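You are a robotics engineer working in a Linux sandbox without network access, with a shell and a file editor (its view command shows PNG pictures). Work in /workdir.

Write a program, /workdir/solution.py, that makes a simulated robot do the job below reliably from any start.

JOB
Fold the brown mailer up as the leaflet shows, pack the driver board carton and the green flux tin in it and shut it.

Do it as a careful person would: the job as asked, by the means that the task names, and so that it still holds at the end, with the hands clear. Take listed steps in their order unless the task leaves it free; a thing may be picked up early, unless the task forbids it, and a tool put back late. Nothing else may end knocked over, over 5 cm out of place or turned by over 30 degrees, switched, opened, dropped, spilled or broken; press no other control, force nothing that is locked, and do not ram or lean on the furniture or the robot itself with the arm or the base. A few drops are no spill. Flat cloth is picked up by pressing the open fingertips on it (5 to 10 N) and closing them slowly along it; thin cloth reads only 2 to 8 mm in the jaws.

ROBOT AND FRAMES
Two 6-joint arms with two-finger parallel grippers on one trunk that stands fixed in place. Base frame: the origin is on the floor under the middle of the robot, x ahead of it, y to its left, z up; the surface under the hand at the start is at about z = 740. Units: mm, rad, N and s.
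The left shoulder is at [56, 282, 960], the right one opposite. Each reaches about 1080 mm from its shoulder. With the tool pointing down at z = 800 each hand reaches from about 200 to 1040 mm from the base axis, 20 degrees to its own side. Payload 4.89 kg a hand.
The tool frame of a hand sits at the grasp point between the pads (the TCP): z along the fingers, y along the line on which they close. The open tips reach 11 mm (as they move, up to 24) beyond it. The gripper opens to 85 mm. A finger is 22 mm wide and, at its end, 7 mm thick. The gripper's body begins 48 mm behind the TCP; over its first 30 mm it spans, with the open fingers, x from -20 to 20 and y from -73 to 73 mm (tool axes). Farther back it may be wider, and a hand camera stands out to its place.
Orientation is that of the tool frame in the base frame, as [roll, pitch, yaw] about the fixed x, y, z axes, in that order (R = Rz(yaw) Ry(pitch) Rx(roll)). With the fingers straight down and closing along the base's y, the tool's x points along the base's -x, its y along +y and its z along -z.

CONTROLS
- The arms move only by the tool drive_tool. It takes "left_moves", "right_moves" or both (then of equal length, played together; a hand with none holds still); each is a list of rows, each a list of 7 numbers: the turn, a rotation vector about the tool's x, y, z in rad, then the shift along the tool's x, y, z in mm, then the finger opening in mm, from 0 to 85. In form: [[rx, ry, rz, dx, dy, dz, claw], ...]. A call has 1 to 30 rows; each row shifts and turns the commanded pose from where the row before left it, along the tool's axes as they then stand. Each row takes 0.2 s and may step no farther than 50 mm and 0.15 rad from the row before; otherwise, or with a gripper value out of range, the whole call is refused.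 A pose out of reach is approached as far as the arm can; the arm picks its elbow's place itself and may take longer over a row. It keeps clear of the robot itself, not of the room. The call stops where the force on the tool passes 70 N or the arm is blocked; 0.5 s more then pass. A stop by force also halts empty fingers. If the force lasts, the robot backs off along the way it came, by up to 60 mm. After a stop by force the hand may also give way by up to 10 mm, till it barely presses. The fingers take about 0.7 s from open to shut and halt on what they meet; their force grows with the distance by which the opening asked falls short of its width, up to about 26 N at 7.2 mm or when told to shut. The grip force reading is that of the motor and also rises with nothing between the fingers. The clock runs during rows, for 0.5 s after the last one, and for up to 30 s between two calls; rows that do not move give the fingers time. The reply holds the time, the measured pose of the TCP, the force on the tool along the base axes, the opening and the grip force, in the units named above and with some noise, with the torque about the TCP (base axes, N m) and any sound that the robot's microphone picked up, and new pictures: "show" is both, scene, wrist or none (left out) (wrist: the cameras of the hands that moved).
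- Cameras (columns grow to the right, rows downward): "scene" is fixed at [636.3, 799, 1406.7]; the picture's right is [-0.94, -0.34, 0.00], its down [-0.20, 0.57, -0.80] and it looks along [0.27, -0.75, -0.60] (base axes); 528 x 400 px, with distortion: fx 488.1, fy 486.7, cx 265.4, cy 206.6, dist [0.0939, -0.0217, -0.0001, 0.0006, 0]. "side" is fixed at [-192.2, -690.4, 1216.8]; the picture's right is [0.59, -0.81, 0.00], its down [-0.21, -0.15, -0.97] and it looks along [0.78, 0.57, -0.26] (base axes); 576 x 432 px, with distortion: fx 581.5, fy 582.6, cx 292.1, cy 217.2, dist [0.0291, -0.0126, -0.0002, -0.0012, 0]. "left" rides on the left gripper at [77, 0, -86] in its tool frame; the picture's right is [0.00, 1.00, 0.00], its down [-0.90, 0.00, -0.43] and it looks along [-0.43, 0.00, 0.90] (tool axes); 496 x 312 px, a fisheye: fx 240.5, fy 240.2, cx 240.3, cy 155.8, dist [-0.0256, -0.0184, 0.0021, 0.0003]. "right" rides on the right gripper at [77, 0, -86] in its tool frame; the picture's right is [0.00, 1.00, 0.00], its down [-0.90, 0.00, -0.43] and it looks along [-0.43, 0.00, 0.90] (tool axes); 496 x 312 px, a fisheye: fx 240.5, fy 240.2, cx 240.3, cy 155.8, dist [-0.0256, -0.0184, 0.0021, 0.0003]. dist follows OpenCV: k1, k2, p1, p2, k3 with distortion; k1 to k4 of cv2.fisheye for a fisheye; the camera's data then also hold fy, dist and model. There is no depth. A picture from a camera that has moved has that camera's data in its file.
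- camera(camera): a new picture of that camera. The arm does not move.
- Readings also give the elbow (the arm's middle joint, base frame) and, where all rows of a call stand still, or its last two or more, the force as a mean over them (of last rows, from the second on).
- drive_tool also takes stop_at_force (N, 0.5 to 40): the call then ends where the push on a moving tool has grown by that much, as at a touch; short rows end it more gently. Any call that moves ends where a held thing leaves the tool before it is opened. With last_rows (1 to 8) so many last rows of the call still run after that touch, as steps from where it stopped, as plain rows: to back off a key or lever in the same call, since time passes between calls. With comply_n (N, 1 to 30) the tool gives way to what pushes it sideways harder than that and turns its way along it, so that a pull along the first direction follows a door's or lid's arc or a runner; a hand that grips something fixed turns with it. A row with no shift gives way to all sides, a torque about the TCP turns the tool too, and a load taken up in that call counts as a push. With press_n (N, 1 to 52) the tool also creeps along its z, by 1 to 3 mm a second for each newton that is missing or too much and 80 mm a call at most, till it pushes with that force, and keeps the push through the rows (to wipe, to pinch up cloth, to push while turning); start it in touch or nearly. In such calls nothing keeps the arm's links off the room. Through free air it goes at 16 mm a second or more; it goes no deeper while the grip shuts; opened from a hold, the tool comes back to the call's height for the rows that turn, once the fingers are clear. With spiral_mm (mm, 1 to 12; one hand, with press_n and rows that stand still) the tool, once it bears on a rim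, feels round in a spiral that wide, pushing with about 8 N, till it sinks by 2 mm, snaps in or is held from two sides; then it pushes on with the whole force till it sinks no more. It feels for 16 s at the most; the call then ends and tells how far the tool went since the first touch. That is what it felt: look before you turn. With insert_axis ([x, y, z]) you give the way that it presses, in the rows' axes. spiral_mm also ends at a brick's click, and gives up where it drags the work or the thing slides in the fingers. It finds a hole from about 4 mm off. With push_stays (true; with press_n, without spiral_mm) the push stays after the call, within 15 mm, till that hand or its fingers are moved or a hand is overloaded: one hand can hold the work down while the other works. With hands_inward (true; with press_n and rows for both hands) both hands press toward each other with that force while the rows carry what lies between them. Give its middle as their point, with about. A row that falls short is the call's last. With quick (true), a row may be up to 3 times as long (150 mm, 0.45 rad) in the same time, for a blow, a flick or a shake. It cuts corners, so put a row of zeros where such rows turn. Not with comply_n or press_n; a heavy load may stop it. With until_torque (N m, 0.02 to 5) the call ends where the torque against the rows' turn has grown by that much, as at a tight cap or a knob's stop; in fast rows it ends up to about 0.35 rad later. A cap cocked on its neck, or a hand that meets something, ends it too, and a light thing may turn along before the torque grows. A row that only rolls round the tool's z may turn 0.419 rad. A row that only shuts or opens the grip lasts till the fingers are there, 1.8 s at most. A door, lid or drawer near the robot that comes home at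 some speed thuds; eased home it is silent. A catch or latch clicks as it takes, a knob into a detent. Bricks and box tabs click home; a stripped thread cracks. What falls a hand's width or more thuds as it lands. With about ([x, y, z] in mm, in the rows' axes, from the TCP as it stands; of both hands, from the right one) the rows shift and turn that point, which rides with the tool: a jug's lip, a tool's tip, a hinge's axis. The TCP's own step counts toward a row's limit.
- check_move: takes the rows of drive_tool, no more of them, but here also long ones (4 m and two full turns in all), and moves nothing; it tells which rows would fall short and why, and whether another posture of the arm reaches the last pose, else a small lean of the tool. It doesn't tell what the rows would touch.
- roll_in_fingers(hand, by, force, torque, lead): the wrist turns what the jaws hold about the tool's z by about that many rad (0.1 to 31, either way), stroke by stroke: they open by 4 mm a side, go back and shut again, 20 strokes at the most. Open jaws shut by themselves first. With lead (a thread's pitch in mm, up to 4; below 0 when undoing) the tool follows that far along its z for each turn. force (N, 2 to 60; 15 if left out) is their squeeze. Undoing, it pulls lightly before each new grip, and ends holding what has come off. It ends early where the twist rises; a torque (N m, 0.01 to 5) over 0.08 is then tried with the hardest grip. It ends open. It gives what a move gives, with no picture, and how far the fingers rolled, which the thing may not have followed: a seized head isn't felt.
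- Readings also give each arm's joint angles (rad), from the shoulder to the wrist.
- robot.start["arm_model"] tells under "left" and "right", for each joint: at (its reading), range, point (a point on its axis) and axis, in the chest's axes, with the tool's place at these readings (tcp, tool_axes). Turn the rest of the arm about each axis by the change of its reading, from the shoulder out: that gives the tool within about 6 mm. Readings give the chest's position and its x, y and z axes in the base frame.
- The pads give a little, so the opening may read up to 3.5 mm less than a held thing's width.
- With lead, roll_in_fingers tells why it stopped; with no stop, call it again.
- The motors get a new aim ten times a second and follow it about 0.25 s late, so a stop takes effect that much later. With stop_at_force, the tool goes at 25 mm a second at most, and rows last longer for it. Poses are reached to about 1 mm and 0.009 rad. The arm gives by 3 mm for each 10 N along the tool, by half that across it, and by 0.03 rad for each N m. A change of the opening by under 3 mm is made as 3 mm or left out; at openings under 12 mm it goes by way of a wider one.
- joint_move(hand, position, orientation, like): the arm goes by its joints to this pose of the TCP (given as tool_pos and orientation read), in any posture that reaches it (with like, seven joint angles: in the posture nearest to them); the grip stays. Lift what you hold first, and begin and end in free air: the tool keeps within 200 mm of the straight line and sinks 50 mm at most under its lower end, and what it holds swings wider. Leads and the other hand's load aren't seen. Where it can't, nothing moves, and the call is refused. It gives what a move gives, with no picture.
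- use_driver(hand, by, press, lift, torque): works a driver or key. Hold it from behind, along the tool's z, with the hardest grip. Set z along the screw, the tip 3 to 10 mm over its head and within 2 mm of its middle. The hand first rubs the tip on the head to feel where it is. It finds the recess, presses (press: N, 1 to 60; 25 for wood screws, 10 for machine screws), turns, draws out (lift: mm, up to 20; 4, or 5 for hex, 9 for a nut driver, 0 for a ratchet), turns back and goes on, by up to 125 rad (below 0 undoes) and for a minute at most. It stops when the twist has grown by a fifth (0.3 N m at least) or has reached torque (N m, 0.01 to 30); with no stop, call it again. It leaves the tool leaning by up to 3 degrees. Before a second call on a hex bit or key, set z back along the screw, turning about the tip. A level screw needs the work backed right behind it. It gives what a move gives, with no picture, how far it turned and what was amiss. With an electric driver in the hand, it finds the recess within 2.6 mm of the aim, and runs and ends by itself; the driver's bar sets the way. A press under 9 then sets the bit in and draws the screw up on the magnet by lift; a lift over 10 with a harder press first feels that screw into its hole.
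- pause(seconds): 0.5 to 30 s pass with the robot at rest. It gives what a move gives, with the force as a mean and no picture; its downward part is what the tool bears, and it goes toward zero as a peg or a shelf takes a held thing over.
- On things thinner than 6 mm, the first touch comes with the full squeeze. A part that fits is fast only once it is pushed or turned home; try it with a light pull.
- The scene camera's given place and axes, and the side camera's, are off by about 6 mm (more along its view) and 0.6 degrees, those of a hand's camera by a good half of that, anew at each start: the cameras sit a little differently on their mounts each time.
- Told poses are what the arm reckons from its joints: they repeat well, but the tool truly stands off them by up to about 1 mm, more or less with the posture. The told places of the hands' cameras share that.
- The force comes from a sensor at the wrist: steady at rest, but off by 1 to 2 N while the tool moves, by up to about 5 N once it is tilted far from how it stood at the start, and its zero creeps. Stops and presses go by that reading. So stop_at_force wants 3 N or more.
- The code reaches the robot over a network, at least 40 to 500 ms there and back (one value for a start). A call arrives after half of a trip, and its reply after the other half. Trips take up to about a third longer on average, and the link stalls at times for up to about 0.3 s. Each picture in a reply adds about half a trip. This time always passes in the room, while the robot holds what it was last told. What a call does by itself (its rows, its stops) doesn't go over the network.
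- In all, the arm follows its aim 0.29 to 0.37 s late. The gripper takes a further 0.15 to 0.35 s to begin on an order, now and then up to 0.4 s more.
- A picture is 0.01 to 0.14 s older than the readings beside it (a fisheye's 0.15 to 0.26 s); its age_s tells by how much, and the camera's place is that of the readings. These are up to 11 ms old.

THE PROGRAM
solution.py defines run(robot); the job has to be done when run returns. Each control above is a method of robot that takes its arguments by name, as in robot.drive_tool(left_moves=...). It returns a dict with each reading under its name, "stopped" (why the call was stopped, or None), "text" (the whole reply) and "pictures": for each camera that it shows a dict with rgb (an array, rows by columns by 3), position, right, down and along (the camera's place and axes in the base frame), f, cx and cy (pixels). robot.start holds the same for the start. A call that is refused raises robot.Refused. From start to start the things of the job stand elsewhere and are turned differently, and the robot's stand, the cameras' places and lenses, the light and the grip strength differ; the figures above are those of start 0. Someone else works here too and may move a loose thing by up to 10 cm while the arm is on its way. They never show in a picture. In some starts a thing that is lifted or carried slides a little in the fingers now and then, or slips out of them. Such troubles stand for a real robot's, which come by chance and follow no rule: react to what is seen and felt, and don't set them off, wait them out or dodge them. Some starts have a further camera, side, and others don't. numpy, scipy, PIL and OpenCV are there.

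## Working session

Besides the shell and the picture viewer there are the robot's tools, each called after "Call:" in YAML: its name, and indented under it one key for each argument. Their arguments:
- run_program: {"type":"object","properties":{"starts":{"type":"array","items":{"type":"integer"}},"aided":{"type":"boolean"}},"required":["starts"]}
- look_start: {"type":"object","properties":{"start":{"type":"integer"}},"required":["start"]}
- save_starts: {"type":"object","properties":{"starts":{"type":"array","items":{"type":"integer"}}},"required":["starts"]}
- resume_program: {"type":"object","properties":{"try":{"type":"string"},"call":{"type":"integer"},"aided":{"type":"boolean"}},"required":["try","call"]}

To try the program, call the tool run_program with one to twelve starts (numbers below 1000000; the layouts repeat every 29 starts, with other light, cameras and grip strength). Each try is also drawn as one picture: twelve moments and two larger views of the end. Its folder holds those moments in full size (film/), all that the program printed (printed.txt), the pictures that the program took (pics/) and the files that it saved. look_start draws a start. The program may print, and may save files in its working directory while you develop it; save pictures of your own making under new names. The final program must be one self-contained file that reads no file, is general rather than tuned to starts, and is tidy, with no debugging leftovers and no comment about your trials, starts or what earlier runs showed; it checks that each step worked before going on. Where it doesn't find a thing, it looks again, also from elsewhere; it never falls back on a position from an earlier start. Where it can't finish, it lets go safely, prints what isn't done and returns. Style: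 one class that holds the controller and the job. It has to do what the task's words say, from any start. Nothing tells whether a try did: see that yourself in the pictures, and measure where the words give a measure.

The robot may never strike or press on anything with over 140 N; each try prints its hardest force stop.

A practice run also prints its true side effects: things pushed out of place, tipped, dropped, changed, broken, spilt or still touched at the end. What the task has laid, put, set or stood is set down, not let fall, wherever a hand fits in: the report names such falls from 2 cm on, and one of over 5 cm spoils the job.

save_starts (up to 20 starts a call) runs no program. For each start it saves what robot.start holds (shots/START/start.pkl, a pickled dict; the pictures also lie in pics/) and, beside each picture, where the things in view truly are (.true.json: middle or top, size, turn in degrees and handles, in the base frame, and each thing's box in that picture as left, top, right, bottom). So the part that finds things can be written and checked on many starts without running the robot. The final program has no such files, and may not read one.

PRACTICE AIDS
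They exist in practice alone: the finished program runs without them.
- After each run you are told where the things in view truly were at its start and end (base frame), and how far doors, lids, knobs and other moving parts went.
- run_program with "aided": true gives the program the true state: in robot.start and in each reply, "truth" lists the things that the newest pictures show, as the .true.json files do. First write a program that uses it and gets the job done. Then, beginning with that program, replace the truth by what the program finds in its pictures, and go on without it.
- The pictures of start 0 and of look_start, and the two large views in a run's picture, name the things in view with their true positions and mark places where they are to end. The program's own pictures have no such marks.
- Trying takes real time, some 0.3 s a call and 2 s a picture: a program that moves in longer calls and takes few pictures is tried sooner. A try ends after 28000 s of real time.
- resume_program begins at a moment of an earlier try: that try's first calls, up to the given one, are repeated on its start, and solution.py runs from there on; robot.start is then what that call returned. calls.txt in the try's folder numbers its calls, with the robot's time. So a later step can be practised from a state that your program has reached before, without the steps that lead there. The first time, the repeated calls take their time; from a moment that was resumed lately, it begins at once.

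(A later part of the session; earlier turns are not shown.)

View /workdir/tmp/s0.png

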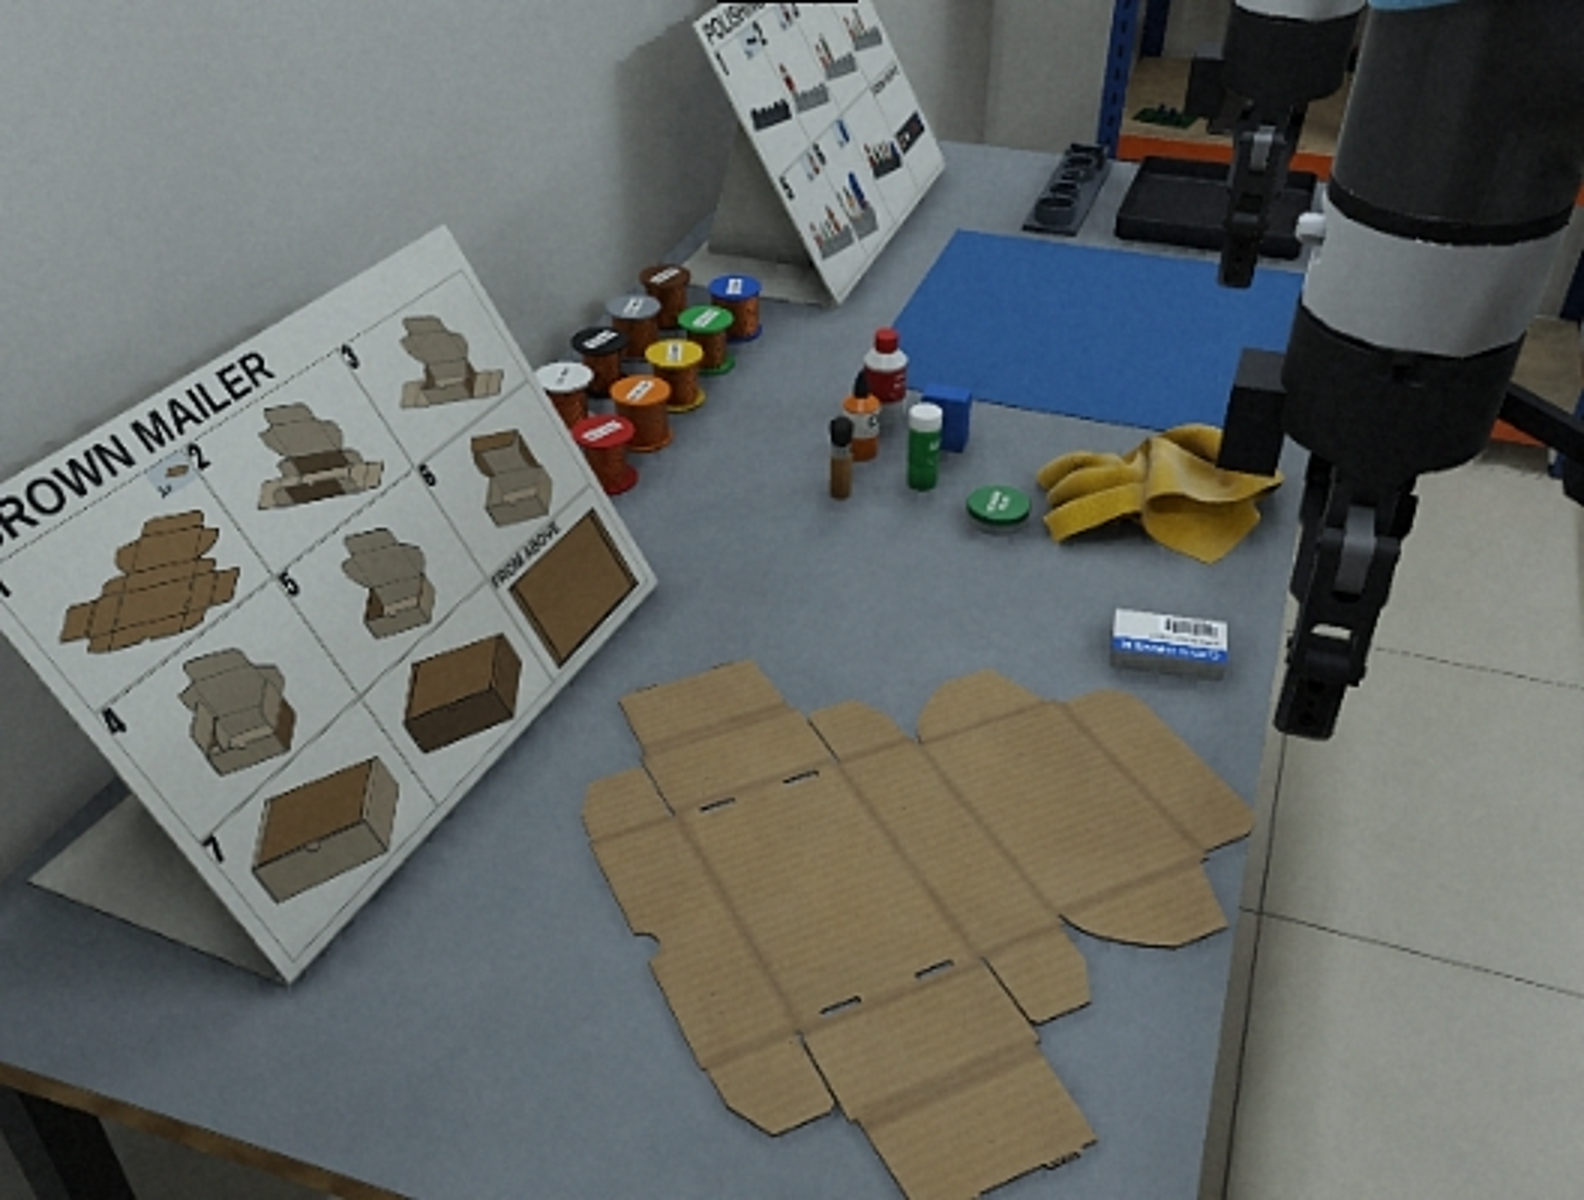

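View /workdir/tmp/ov0.png

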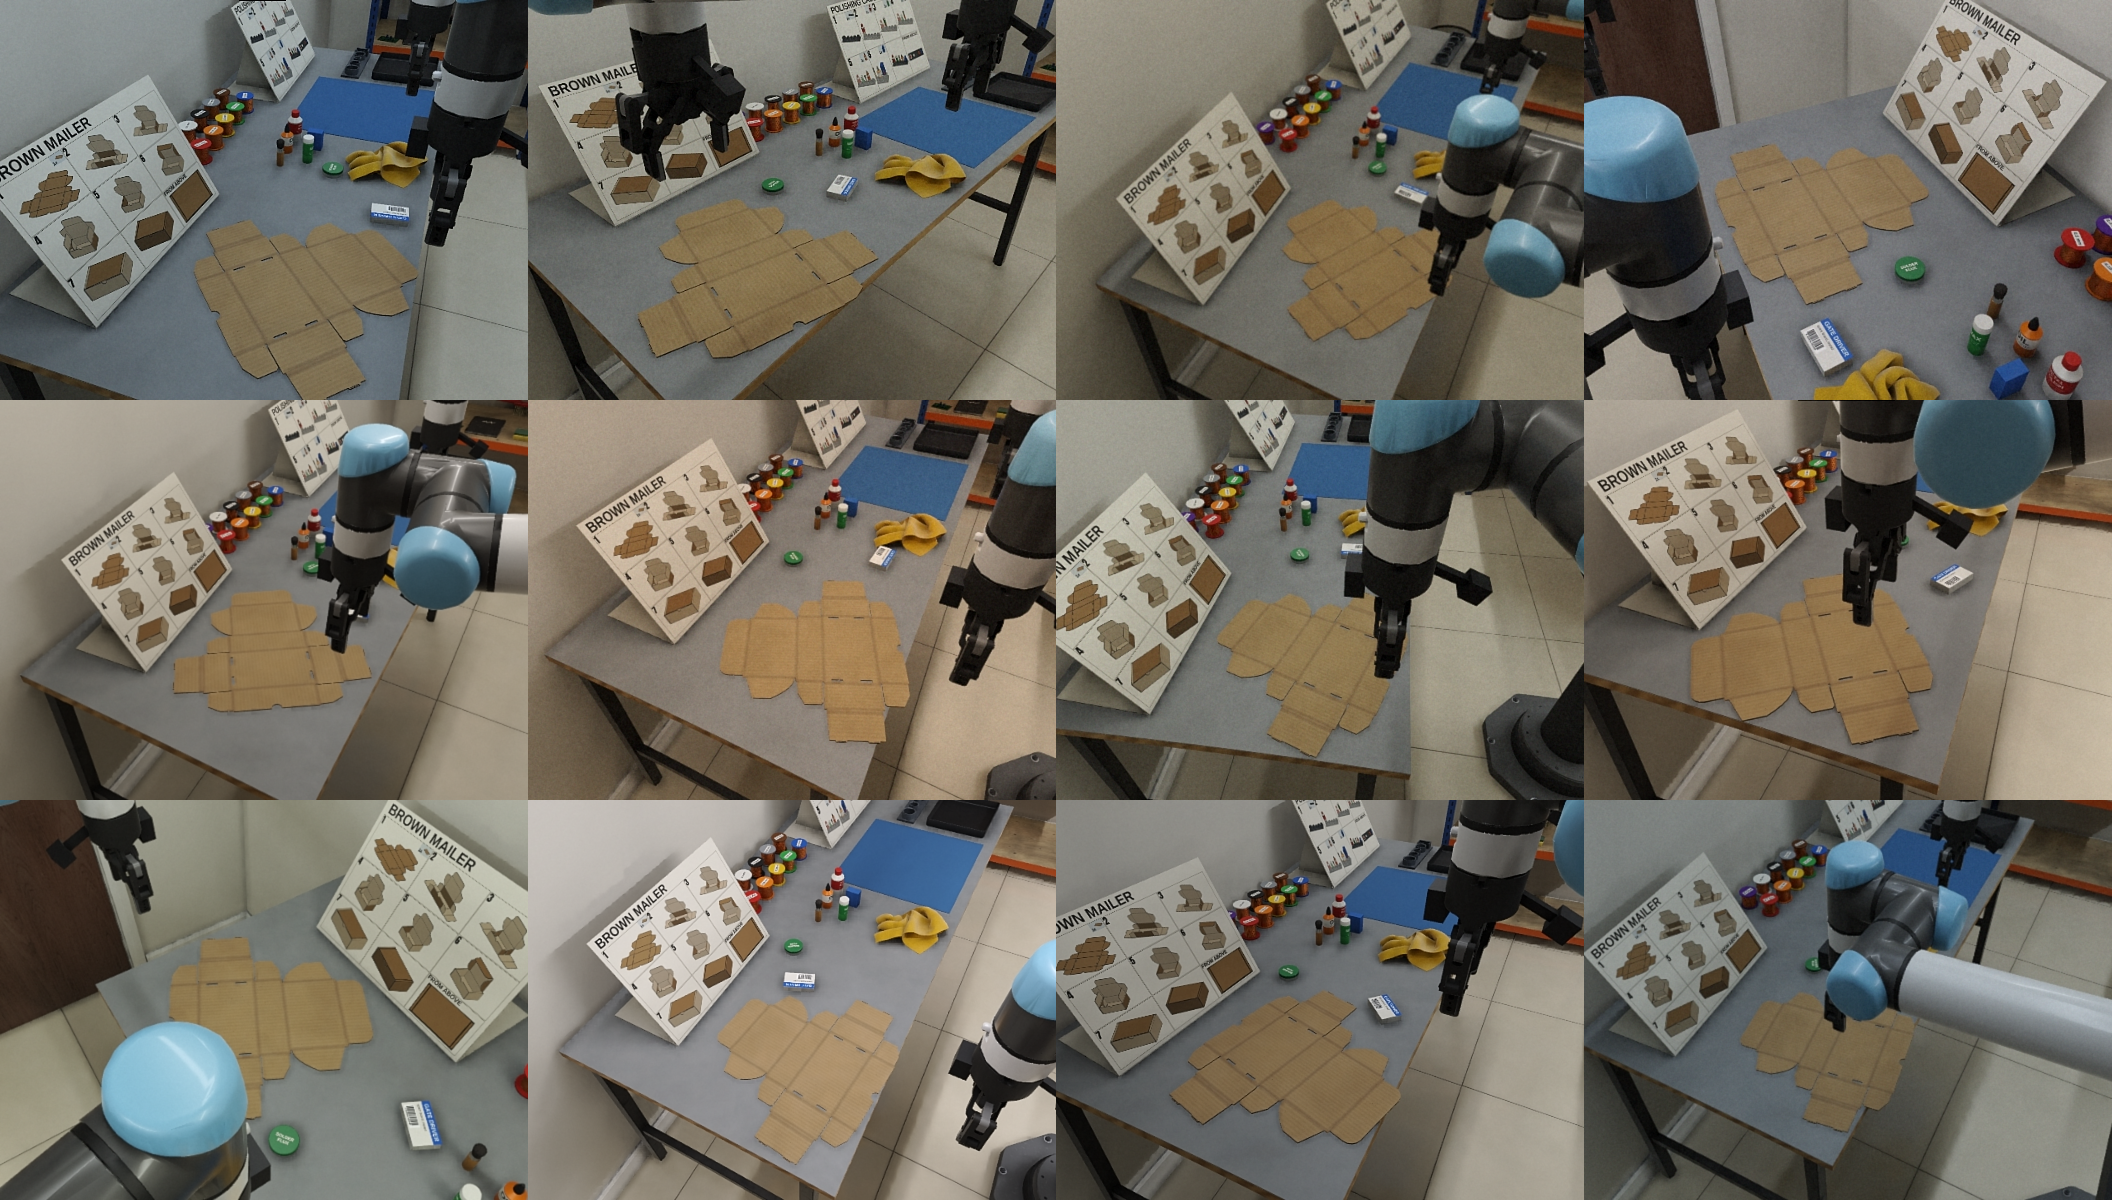

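View /workdir/tmp/ov12.png

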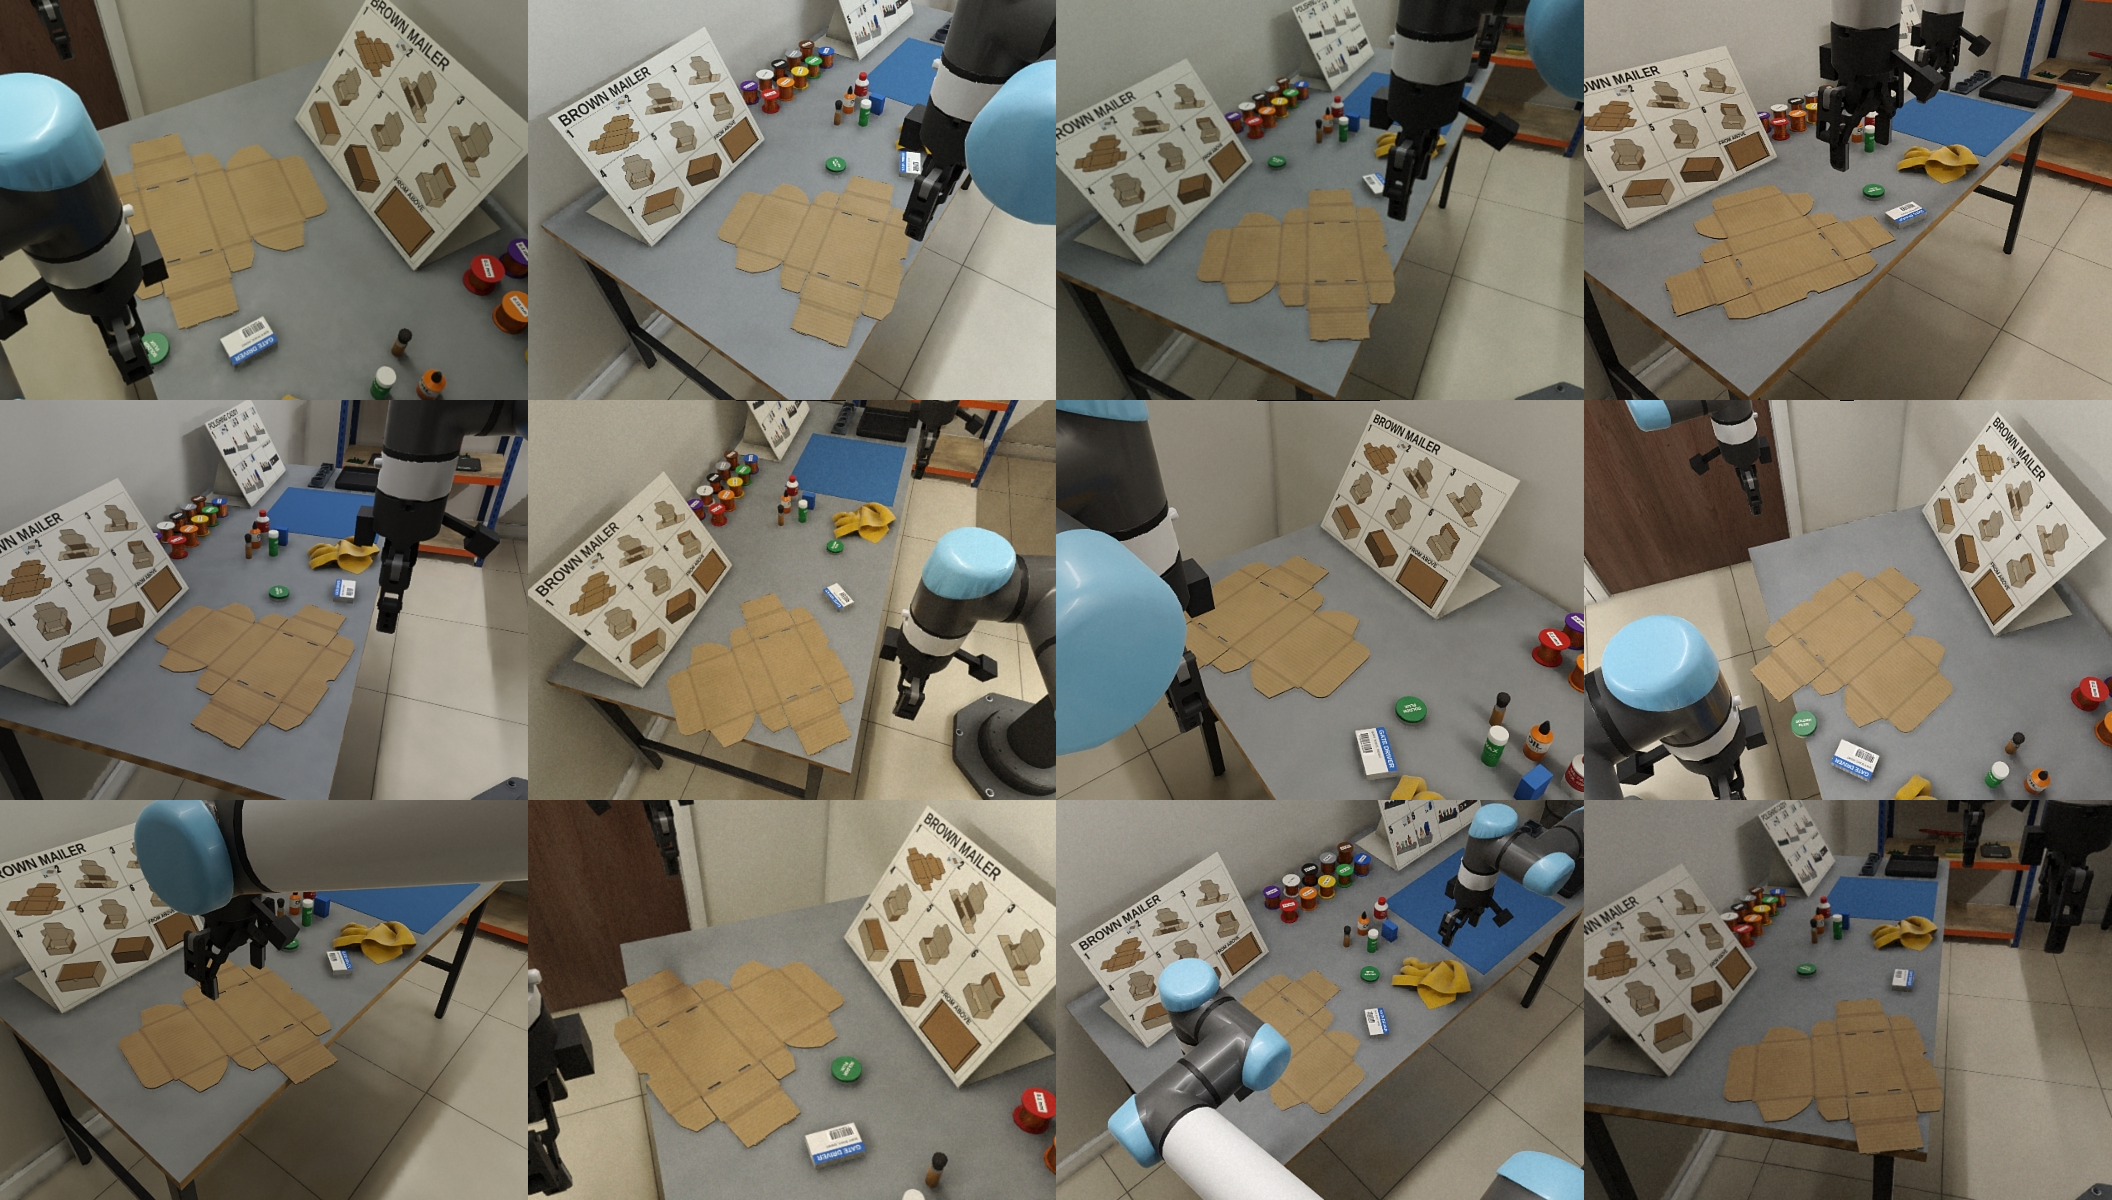

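View /workdir/tmp/ov24.png

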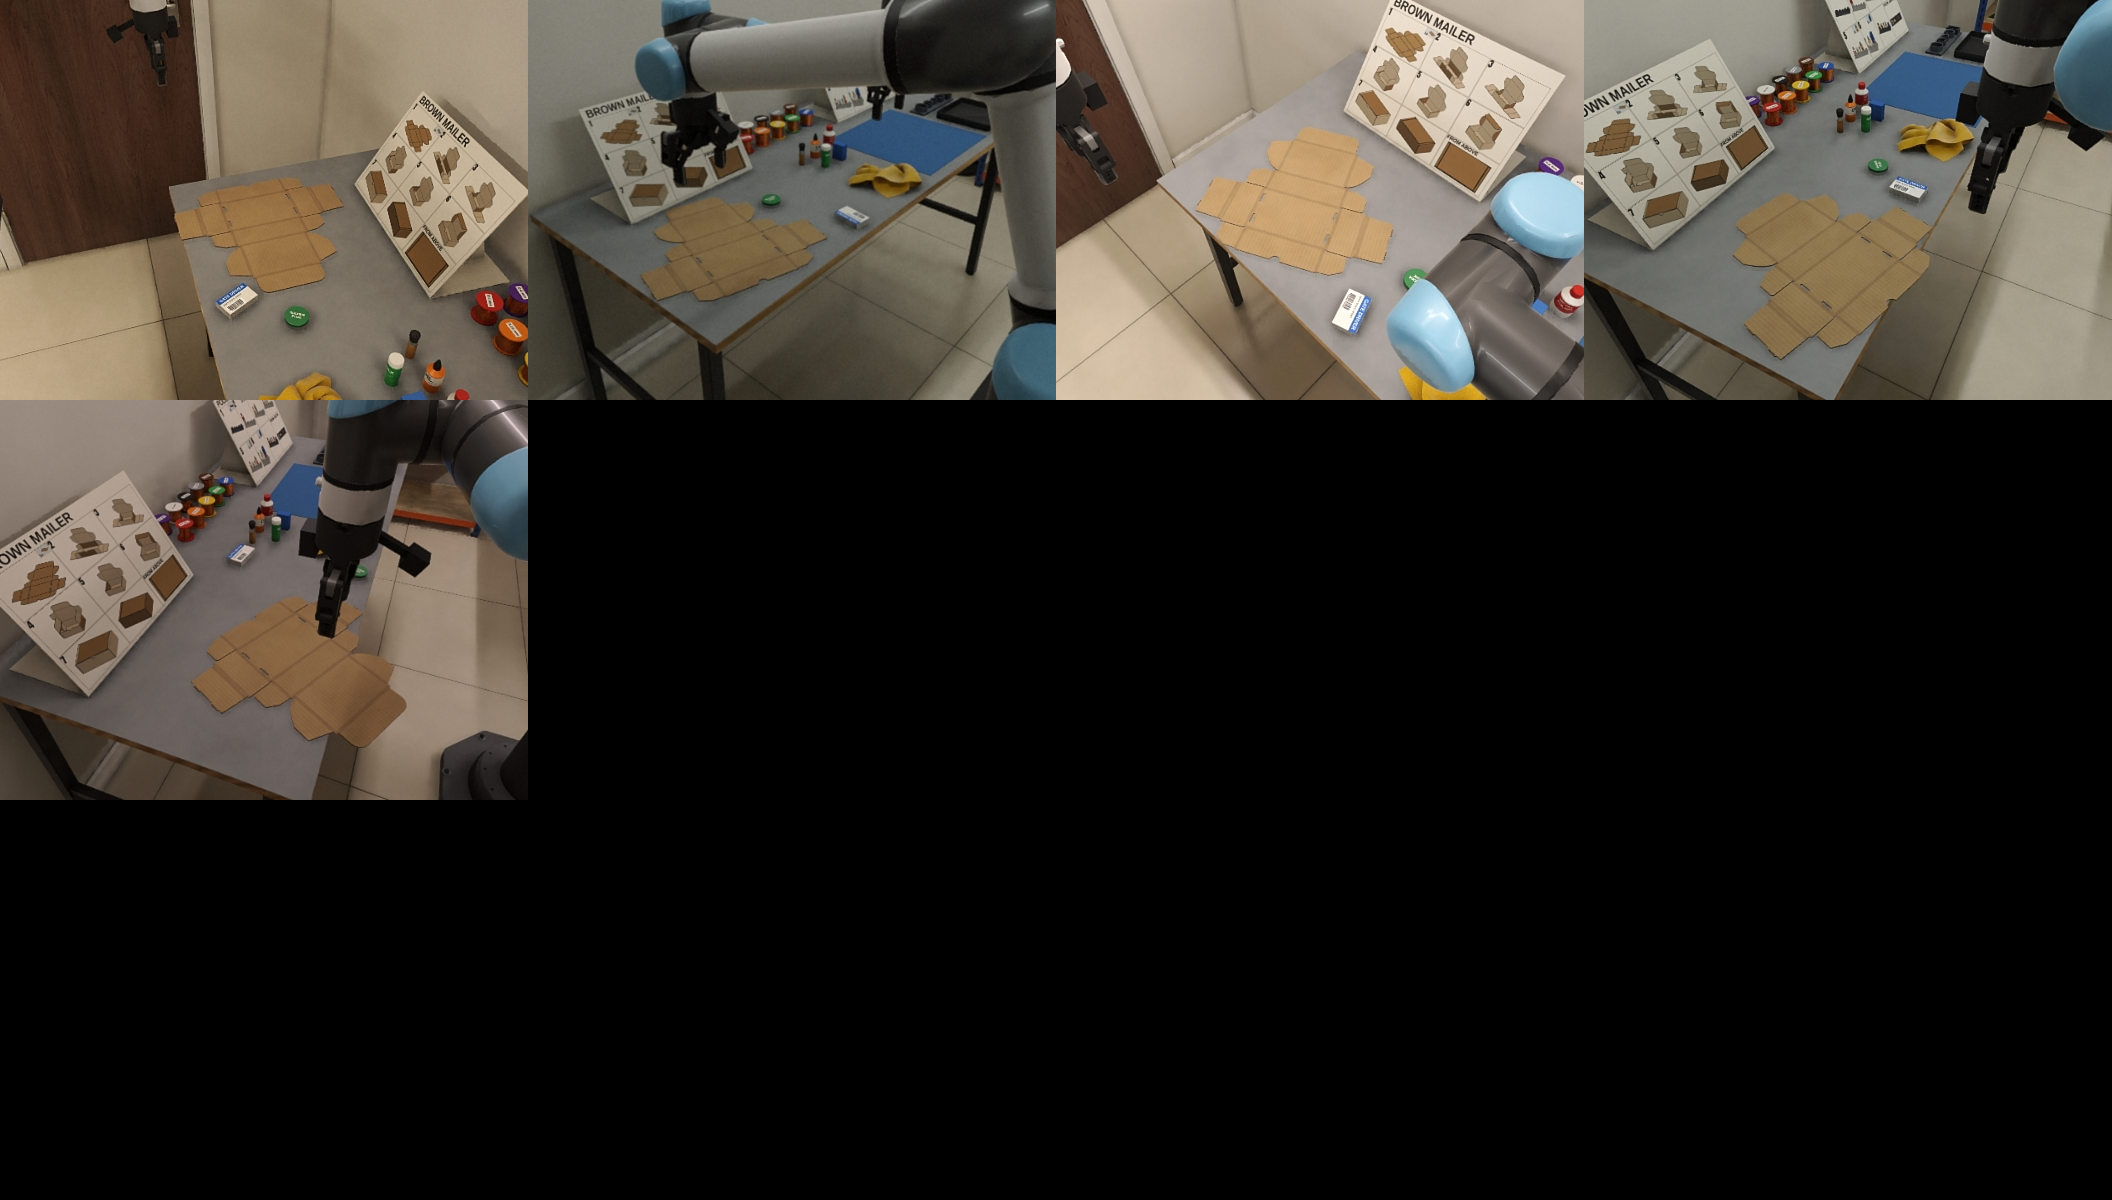

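```bash
cd /workdir; cat > tmp/parts.py <<'E'
import json,glob,numpy as np
seen={}
for s in range(29):
    th={}
    for f in glob.glob(f'shots/{s}/pics/*.true.json'):
        for t in json.load(open(f))['things']: th[t['name']]=t
    m=th['brown mailer']; a=np.radians(m['yaw']); c=np.array(m['centre'])
    R=np.array([[np.cos(a),np.sin(a),0],[-np.sin(a),np.cos(a),0],[0,0,1]])
    for n,t in th.items():
        if n.startswith('brown mailer '):
            d={}
            for k in ('centre','pivot','top'):
                if k in t: d[k]=R@(np.array(t[k])-c)
            if 'handles' in t: d['h']=R@(np.array(t['handles'][0])-c)
            if 'axis' in t: d['axis']=R@np.array(t['axis'])
            if 'shut_open' in t: d['so']=np.array(t['shut_open'])
            seen.setdefault(n,[]).append(d)
for n,l in seen.items():
    print(n,len(l),{k:np.round(np.mean([d[k] for d in l],0),1).tolist() for k in l[0]})
E
python3 tmp/parts.py
```

```text
brown mailer inside 29 {'top': [0.0, 3.8, 2.0]}
brown mailer right back ear 8 {'centre': [114.6, 84.0, 0.0], 'pivot': [89.8, 86.2, 0.0], 'h': [134.3, 80.3, 0.0], 'axis': [0.0, -1.0, 0.0], 'so': [90.0, 0.0]}
brown mailer right lid wing 9 {'centre': [103.5, 170.3, 0.0], 'pivot': [82.2, 167.7, 0.0], 'h': [123.1, 181.9, 0.0], 'axis': [-0.0, -1.0, 0.0], 'so': [90.0, 0.0]}
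brown mailer right inner wall 21 {'centre': [186.5, -0.1, 0.0], 'pivot': [158.1, -0.1, 0.0], 'h': [207.4, -0.1, 0.0], 'axis': [0.0, -1.0, 0.0], 'so': [90.0, 0.0]}
brown mailer right wall top 21 {'centre': [154.8, -0.3, 0.0], 'pivot': [151.2, -0.2, 0.0], 'axis': [0.0, -1.0, 0.0], 'so': [90.0, 0.0]}
brown mailer right outer wall 17 {'centre': [122.5, -0.2, 0.0], 'pivot': [93.1, 0.0, 0.0], 'axis': [0.0, -1.0, 0.0], 'so': [90.0, 0.0]}
brown mailer lid 6 {'centre': [-0.1, 169.4, 0.0], 'pivot': [-0.0, 114.5, 0.0], 'axis': [1.0, 0.0, 0.0], 'so': [90.0, 0.0]}
brown mailer back wall 18 {'centre': [0.1, 85.5, 0.0], 'pivot': [-0.0, 56.4, 0.0], 'axis': [1.0, -0.0, 0.0], 'so': [90.0, 0.0]}
brown mailer tuck flap 5 {'centre': [-0.7, 249.5, 0.0], 'pivot': [-0.4, 223.8, 0.0], 'h': [-0.8, 267.2, 0.0], 'axis': [1.0, 0.0, 0.0], 'so': [90.0, 0.0]}
brown mailer left lid wing 10 {'centre': [-103.2, 170.1, 0.0], 'pivot': [-81.9, 167.6, 0.0], 'h': [-122.8, 181.9, 0.0], 'axis': [0.0, 1.0, 0.0], 'so': [90.0, 0.0]}
brown mailer left front ear 24 {'centre': [-115.0, -84.2, 0.0], 'pivot': [-90.0, -86.2, 0.0], 'h': [-134.5, -80.2, 0.0], 'axis': [0.0, 1.0, 0.0], 'so': [90.0, 0.0]}
brown mailer left outer wall 21 {'centre': [-122.5, 0.0, 0.0], 'pivot': [-93.3, -0.0, 0.0], 'axis': [0.0, 1.0, 0.0], 'so': [90.0, 0.0]}
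brown mailer left wall top 22 {'centre': [-154.8, -0.1, 0.0], 'pivot': [-151.3, 0.0, 0.0], 'axis': [0.0, 1.0, 0.0], 'so': [90.0, 0.0]}
brown mailer left inner wall 21 {'centre': [-186.7, 0.1, 0.0], 'pivot': [-158.2, -0.1, 0.0], 'h': [-207.5, -0.1, 0.0], 'axis': [0.0, 1.0, 0.0], 'so': [90.0, 0.0]}
brown mailer front wall 23 {'centre': [-0.1, -85.4, 0.0], 'pivot': [-0.1, -56.6, 0.0], 'axis': [-1.0, 0.0, 0.0], 'so': [90.0, 0.0]}
brown mailer left back ear 16 {'centre': [-114.7, 83.9, 0.0], 'pivot': [-89.7, 86.2, 0.0], 'h': [-134.3, 80.3, 0.0], 'axis': [0.0, 1.0, 0.0], 'so': [90.0, 0.0]}
brown mailer right front ear 24 {'centre': [114.7, -84.4, 0.0], 'pivot': [89.8, -86.4, 0.0], 'h': [134.3, -80.4, 0.0], 'axis': [-0.0, -1.0, 0.0], 'so': [90.0, 0.0]}
```

```bash
cd /workdir; cat > solution.py <<'E'
import numpy as np, time, os, pickle
from scipy.spatial.transform import Rotation as Rot
def Rm(o): return Rot.from_euler('xyz',o).as_matrix()
def frame(z,y):
    z=np.array(z,float);z/=np.linalg.norm(z);y=np.array(y,float);y-=z*(y@z);y/=np.linalg.norm(y)
    return np.column_stack([np.cross(y,z),y,z])
class C:
    def __init__(s,r):
        s.r=r; s.last=r.start
        s.pose={h:(np.array(r.start[h+'_tool_pos']),Rm(r.start[h+'_orientation'])) for h in('left','right')}
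        s.g={'left':85,'right':85}
    def go(s,h,p,R,g=None,show=None):
        p=np.array(p,float); p0,R0=s.pose[h]
        if g is not None: s.g[h]=g
        rv=Rot.from_matrix(R0.T@R).as_rotvec()
        n=int(max(1,np.ceil(np.linalg.norm(p-p0)/40),np.ceil(np.linalg.norm(rv)/0.13)))
        rows=[]
        for i in range(n):
            Ri=R0@Rot.from_rotvec(rv*i/n).as_matrix()
            rows.append([*(rv/n),*(Ri.T@(p-p0)/n),s.g[h]])
        rows=[[float(x) for x in r] for r in rows]
        kw={h+'_moves':rows}
        if show: kw['show']=show
        o=s.r.drive_tool(**kw); s.last=o; s.pose[h]=(p,R)
        print(h,'want',p.round(1),'got',o[h+'_tool_pos'],'roterr',np.round(Rot.from_matrix(R.T@Rm(o[h+'_orientation'])).as_rotvec(),3),o['stopped'],o['clock'])
        return o
def run(robot):
    c=C(robot)
    print(os.getcwd(), os.listdir('.'))
    print(robot.start.get('truth'))
    D=frame([0,0,-1],[0,1,0])
    o=c.go('left',[800,200,950],D)
    print(o['text'])
    o=robot.camera(camera='left'); print(o['text'], o.keys())
    c.go('left',[900,200,950],D);robot.camera(camera='left')
    c.go('left',[930,200,930],frame([0.5,0,-1],[0,1,0]));robot.camera(camera='left')
    c.go('left',[960,200,930],frame([0.8,0,-1],[0,1,0]));robot.camera(camera='left')
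    c.go('left',[960,280,930],frame([0.8,0,-1],[0,1,0]));robot.camera(camera='left')
    c.go('left',[780,200,950],frame([-0.47,0,-1],[0,1,0]));robot.camera(camera='left')
    c.go('left',[720,200,870],frame([-0.47,0,-1],[0,1,0]));robot.camera(camera='left')
    c.go('left',[700,100,900],D,0)
    c.go('right',[700,-100,900],frame([0,1,-0.3],[-1,0,0]));robot.camera(camera='right');robot.camera(camera='scene');robot.camera(camera='side')
    c.go('left',[700,100,900],frame([0,0,-1],[-1,0,0]),0);robot.camera(camera='right');robot.camera(camera='scene');robot.camera(camera='side')
    c.go('left',[700,100,900],frame([0,0,-1],[-1,0,0]),40);robot.pause(seconds=1);robot.camera(camera='right')
    c.go('left',[700,100,900],frame([0,0,-1],[-1,0,0]),85);robot.pause(seconds=1);robot.camera(camera='right')
E
```

```text
(no output)
```

Call:
run_program:
  starts: [3]
  aided: true

```text
start 3: the program ran to its end; ended at 34 s after 29 calls; force stops 0; side effects: none; picture: runs/003_start3/film.png
truly, at the start (base frame, mm): brown mailer middle [785.0, 204.0, 741.0], turned -89.0 degrees; driver board carton middle [734.0, -98.0, 748.0], turned -85.0 degrees; brown mailer inside top [789.0, 204.0, 743.0], turned -89.0 degrees; green flux tin middle [921.0, -22.0, 748.0], turned -5.0 degrees; duster middle [749.0, -226.0, 757.0], its own corners [[815.0, -136.0, 741.0], [849.0, -231.0, 746.0], [680.0, -238.0, 749.0], [695.0, -149.0, 741.0]], 25% lying open; brown mailer left front ear middle [699.0, 318.0, 741.0], turned to -0.0 degrees (shut 90.0, open 0.0); brown mailer front wall middle [699.0, 204.0, 741.0], turned to 0.0 degrees (shut 90.0, open 0.0); brown mailer left outer wall middle [783.0, 327.0, 741.0], turned to -0.0 degrees (shut 90.0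, open 0.0); brown mailer left wall top middle [783.0, 359.0, 741.0], turned to 0.0 degrees (shut 90.0, open 0.0); brown mailer left inner wall middle [783.0, 391.0, 741.0], turned to 0.0 degrees (shut 90.0, open 0.0); brown mailer right inner wall middle [787.0, 18.0, 741.0], turned to 0.0 degrees (shut 90.0, open 0.0); brown mailer right front ear middle [702.0, 89.0, 741.0], turned to -0.0 degrees (shut 90.0, open 0.0); brown mailer right wall top middle [786.0, 50.0, 741.0], turned to 0.0 degrees (shut 90.0, open 0.0); green wax stick middle [940.0, -190.0, 775.0], turned -90.0 degrees; brown mailer left back ear middle [868.0, 320.0, 741.0], turned to 0.0 degrees (shut 90.0, open 0.0); blue polishing block middle [940.0, -260.0, 766.0], turned -90.0 degrees
truly, at the end (base frame, mm): brown mailer middle [785.0, 204.0, 741.0], turned -89.0 degrees; driver board carton middle [734.0, -98.0, 748.0], turned -85.0 degrees; brown mailer inside top [789.0, 204.0, 743.0], turned -89.0 degrees; green flux tin middle [921.0, -22.0, 748.0], turned -5.0 degrees; brown mailer right front ear middle [702.0, 89.0, 741.0], turned to -0.0 degrees (shut 90.0, open 0.0); brown mailer right outer wall middle [786.0, 82.0, 741.0], turned to -0.0 degrees (shut 90.0, open 0.0); brown mailer right wall top middle [786.0, 50.0, 741.0], turned to 0.0 degrees (shut 90.0, open 0.0); brown mailer front wall middle [699.0, 204.0, 741.0], turned to 0.0 degrees (shut 90.0, open 0.0); duster middle [749.0, -226.0, 757.0], its own corners [[815.0, -136.0, 741.0], [849.0, -231.0, 746.0], [680.0, -238.0, 749.0], [695.0, -149.0, 741.0]], 25% lying open; brown mailer right inner wall middle [787.0, 18.0, 741.0], turned to 0.0 degrees (shut 90.0, open 0.0); brown mailer right back ear middle [870.0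, 90.0, 741.0], turned to 0.0 degrees (shut 90.0, open 0.0); brown mailer back wall middle [870.0, 205.0, 741.0], turned to -0.0 degrees (shut 90.0, open 0.0); brown mailer left front ear middle [699.0, 318.0, 741.0], turned to -0.0 degrees (shut 90.0, open 0.0); green wax stick middle [940.0, -190.0, 775.0], turned -90.0 degrees; brown mailer left outer wall middle [783.0, 327.0, 741.0], turned to -0.0 degrees (shut 90.0, open 0.0); brown mailer right lid wing middle [956.0, 103.0, 741.0], turned to 0.0 degrees (shut 90.0, open 0.0)
truly, parts that move: brown mailer left front ear turns from 90 (shut) to 0 (open) degrees: -0 at the start, -0 to -0 on the way, -0 at the end; brown mailer front wall turns from 90 (shut) to 0 (open) degrees: 0 at the start, 0 to 0 on the way, 0 at the end; brown mailer left outer wall turns from 90 (shut) to 0 (open) degrees: -0 at the start, -0 to -0 on the way, -0 at the end; brown mailer left wall top turns from 90 (shut) to 0 (open) degrees: 0 at the start, 0 to 0 on the way, 0 at the end; brown mailer left inner wall turns from 90 (shut) to 0 (open) degrees: 0 at the start, 0 to 0 on the way, 0 at the end; brown mailer right inner wall turns from 90 (shut) to 0 (open) degrees: 0 at the start, 0 to 0 on the way, 0 at the end; brown mailer right front ear turns from 90 (shut) to 0 (open) degrees: -0 at the start, -0 to -0 on the way, -0 at the end; brown mailer right wall top turns from 90 (shut) to 0 (open) degrees: 0 at the start, 0 to 0 on the way, 0 at the end
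 'now': 0.0, 'shut_open': [90.0, 0.0]}, {'name': 'green wax stick', 'centre': [940.0, -190.0, 775.0], 'size': [27.0, 27.0, 70.0], 'yaw': -90.0, 'tilt': 0, 'foot_top_z': [740.0, 810.0]}, {'name': 'brown mailer left back ear', 'centre': [868.0, 320.0, 741.0], 'handles': [[864.0, 340.0, 741.0]], 'moves': 'turns', 'axis': [1.0, 0.01, 0.0], 'pivot': [870.0, 295.0, 741.0], 'now': 0.0, 'shut_open': [90.0, 0.0]}, {'name': 'blue polishing block', 'centre': [940.0, -260.0, 766.0], 'size': [22.0, 40.0, 52.0], 'yaw': -90.0, 'tilt': 0, 'foot_top_z': [740.0, 792.0]}]
left want [800. 200. 950.] got [799.9, 201.5, 950.3] roterr [-0.     0.    -0.001] None 3.4
clock: 3.4
left_tool_pos: [799.9, 201.5, 950.3]
left_orientation: [-3.142, 0.0, -3.141]
left_ft_force: [0.7, 0.1, -0.2]
left_moment: [-0.01, 0.1, 0.0]
left_finger_gap: 85.2
left_grasp_force: 0.0
left_joint angles: [0.113, 0.712, 0.0, 1.087, 1.801, 1.571, 0.113]
left_elbow: [335.0, 382.2, 1282.1]
right_tool_pos: [562.1, -212.6, 975.5]
right_orientation: [-3.141, -0.002, 3.141]
right_ft_force: [-0.2, 0.2, -1.0]
right_moment: [-0.02, -0.02, -0.02]
right_finger_gap: 85.2
right_grasp_force: 0.0
right_joint angles: [0.143, 0.164, 0.0, 1.833, 1.995, 1.571, 0.143]
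right_elbow: [128.1, -403.0, 1379.0]
left joints allow a turn about the tool's z of: [3.142, -2.793]
chest position: [0.2, -0.0, 959.9]
chest axes: [[1.0, 0.0, 0.0], [0.0, 1.0, 0.0], [0.0, 0.0, 1.0]]
taken dict_keys(['stopped', 'text', 'taken', 'truth', 'pictures'])
left want [900. 200. 950.] got [899.6, 200.7, 950.0] roterr [-0.     0.002 -0.001] None 5.0
left want [930. 200. 930.] got [929.9, 201.2, 930.1] roterr [-0.001 -0.002  0.001] None 7.1
left want [960. 200. 930.] got [959.5, 200.9, 929.7] roterr [ 0.     0.003 -0.   ] None 8.8
left want [960. 280. 930.] got [960.3, 280.1, 929.5] roterr [ 0.001 -0.001 -0.001] None 11.2
left want [780. 200. 950.] got [780.1, 199.6, 949.4] roterr [-0.001 -0.001  0.001] None 14.1
left want [720. 200. 870.] got [719.6, 199.9, 870.0] roterr [ 0.002  0.003 -0.   ] None 15.8
left want [700. 100. 900.] got [699.5, 100.0, 900.5] roterr [0.    0.    0.002] None 17.7
right want [ 700. -100.  900.] got [699.6, -99.5, 900.1] roterr [-0.002 -0.006 -0.005] None 21.7
left want [700. 100. 900.] got [699.8, 100.3, 900.2] roterr [0.001 0.    0.   ] None 26.0
left want [700. 100. 900.] got [699.8, 100.3, 900.2] roterr [ 0.001 -0.    -0.002] None 28.4
left want [700. 100. 900.] got [699.8, 100.3, 900.2] roterr [ 0.001 -0.    -0.002] None 32.0
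```

```bash
cd /workdir; ls -R runs | head -80; head -c 600 runs/003_start3/printed.txt; cat runs/003_start3/calls.txt | head -20
```

```text
runs:
003_start3

runs/003_start3:
calls.txt
film
film.png
pics
printed.txt
solution.py

runs/003_start3/film:
00_0s.png
01_5s.png
02_5s.png
03_11s.png
04_18s.png
05_18s.png
06_22s.png
07_22s.png
08_26s.png
09_32s.png
10_32s.png
11_34s.png

runs/003_start3/pics:
000_left.json
000_left.png
000_right.json
000_right.png
000_scene.json
000_scene.png
000_side.json
000_side.png
002_left.json
002_left.png
005_left.json
005_left.png
007_left.json
007_left.png
009_left.json
009_left.png
012_left.json
012_left.png
014_left.json
014_left.png
016_left.json
016_left.png
020_right.json
020_right.png
021_scene.json
021_scene.png
022_side.json
022_side.png
024_right.json
024_right.png
025_scene.json
025_scene.png
026_side.json
026_side.png
029_right.json
029_right.png
033_right.json
033_right.png
/workdir/runs/003_start3 ['.link', 'solution.py', 'printed.txt', 'pics']
[{'name': 'brown mailer', 'centre': [785.0, 204.0, 741.0], 'size': [186.0, 113.0, 3.0], 'yaw': -89.0, 'tilt': 0, 'foot_top_z': [740.0, 743.0]}, {'name': 'driver board carton', 'centre': [734.0, -98.0, 748.0], 'size': [78.0, 48.0, 17.0], 'yaw': -85.0, 'tilt': 0, 'foot_top_z': [740.0, 757.0]}, {'name': 'brown mailer inside', 'top': [789.0, 204.0, 743.0], 'size': [142.0, 86.0], 'yaw': -89.0}, {'name': 'green flux tin', 'centre': [921.0, -22.0, 748.0], 'size': [51.0, 51.0, 17.0], 'yaw': -5.0, 'tilt': 0, 'foot_top_z': [740.0, 1 3.4 s drive_tool
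2 3.5 s camera
3 5.0 s drive_tool
4 5.2 s camera
5 7.1 s drive_tool
6 7.3 s camera
7 8.8 s drive_tool
8 9.0 s camera
9 11.2 s drive_tool
10 11.4 s camera
11 14.1 s drive_tool
12 14.3 s camera
13 15.8 s drive_tool
14 16.0 s camera
15 17.7 s drive_tool
16 21.7 s drive_tool
17 21.9 s camera
18 22.1 s camera
19 22.3 s camera
20 26.0 s drive_tool
```

View /workdir/runs/003_start3/film.png

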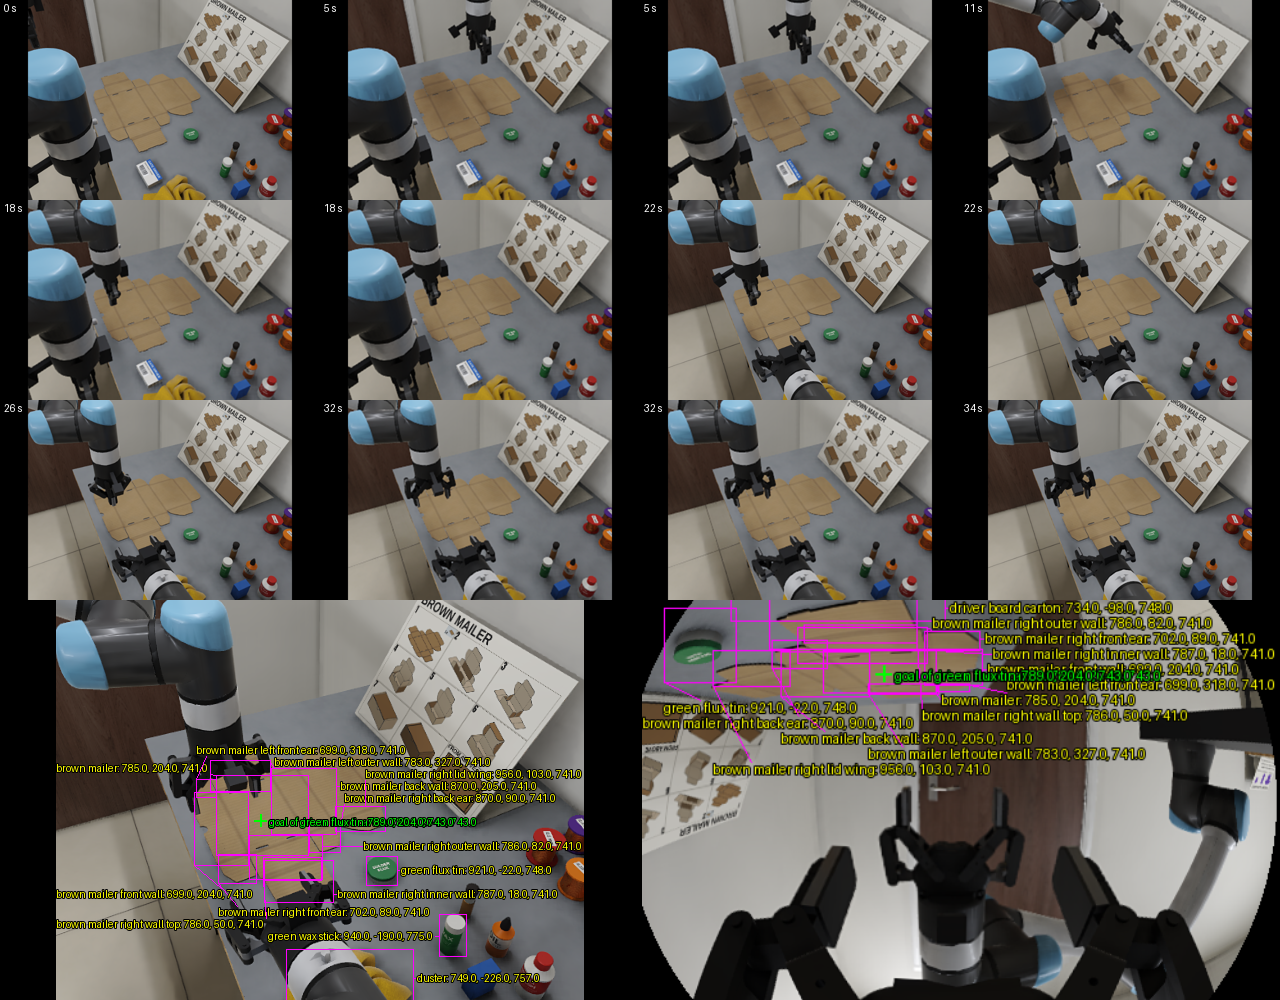

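```bash
cd /workdir; cat > tmp/mont.py <<'E'
import sys
from PIL import Image, ImageDraw
# usage: mont.py out scale cols files...
out=sys.argv[1]; sc=float(sys.argv[2]); cols=int(sys.argv[3]); fs=sys.argv[4:]
ims=[Image.open(f).convert('RGB') for f in fs]
ims=[im.resize((int(im.width*sc),int(im.height*sc)),Image.BICUBIC) for im in ims]
w=max(i.width for i in ims);h=max(i.height for i in ims)
W=Image.new('RGB',(w*cols,h*((len(ims)+cols-1)//cols)))
for k,(im,f) in enumerate(zip(ims,fs)):
    ImageDraw.Draw(im).text((4,4),f.split('/')[-1],fill=(255,255,0))
    W.paste(im,(k%cols*w,k//cols*h))
W.save(out)
E
P=runs/003_start3/pics; python3 tmp/mont.py tmp/a.png 2 2 $P/005_left.png $P/007_left.png $P/009_left.png $P/012_left.png; python3 tmp/mont.py tmp/b.png 2 2 $P/014_left.png $P/016_left.png $P/020_right.png $P/024_right.png $P/029_right.png $P/033_right.png
```

```text
(no output)
```

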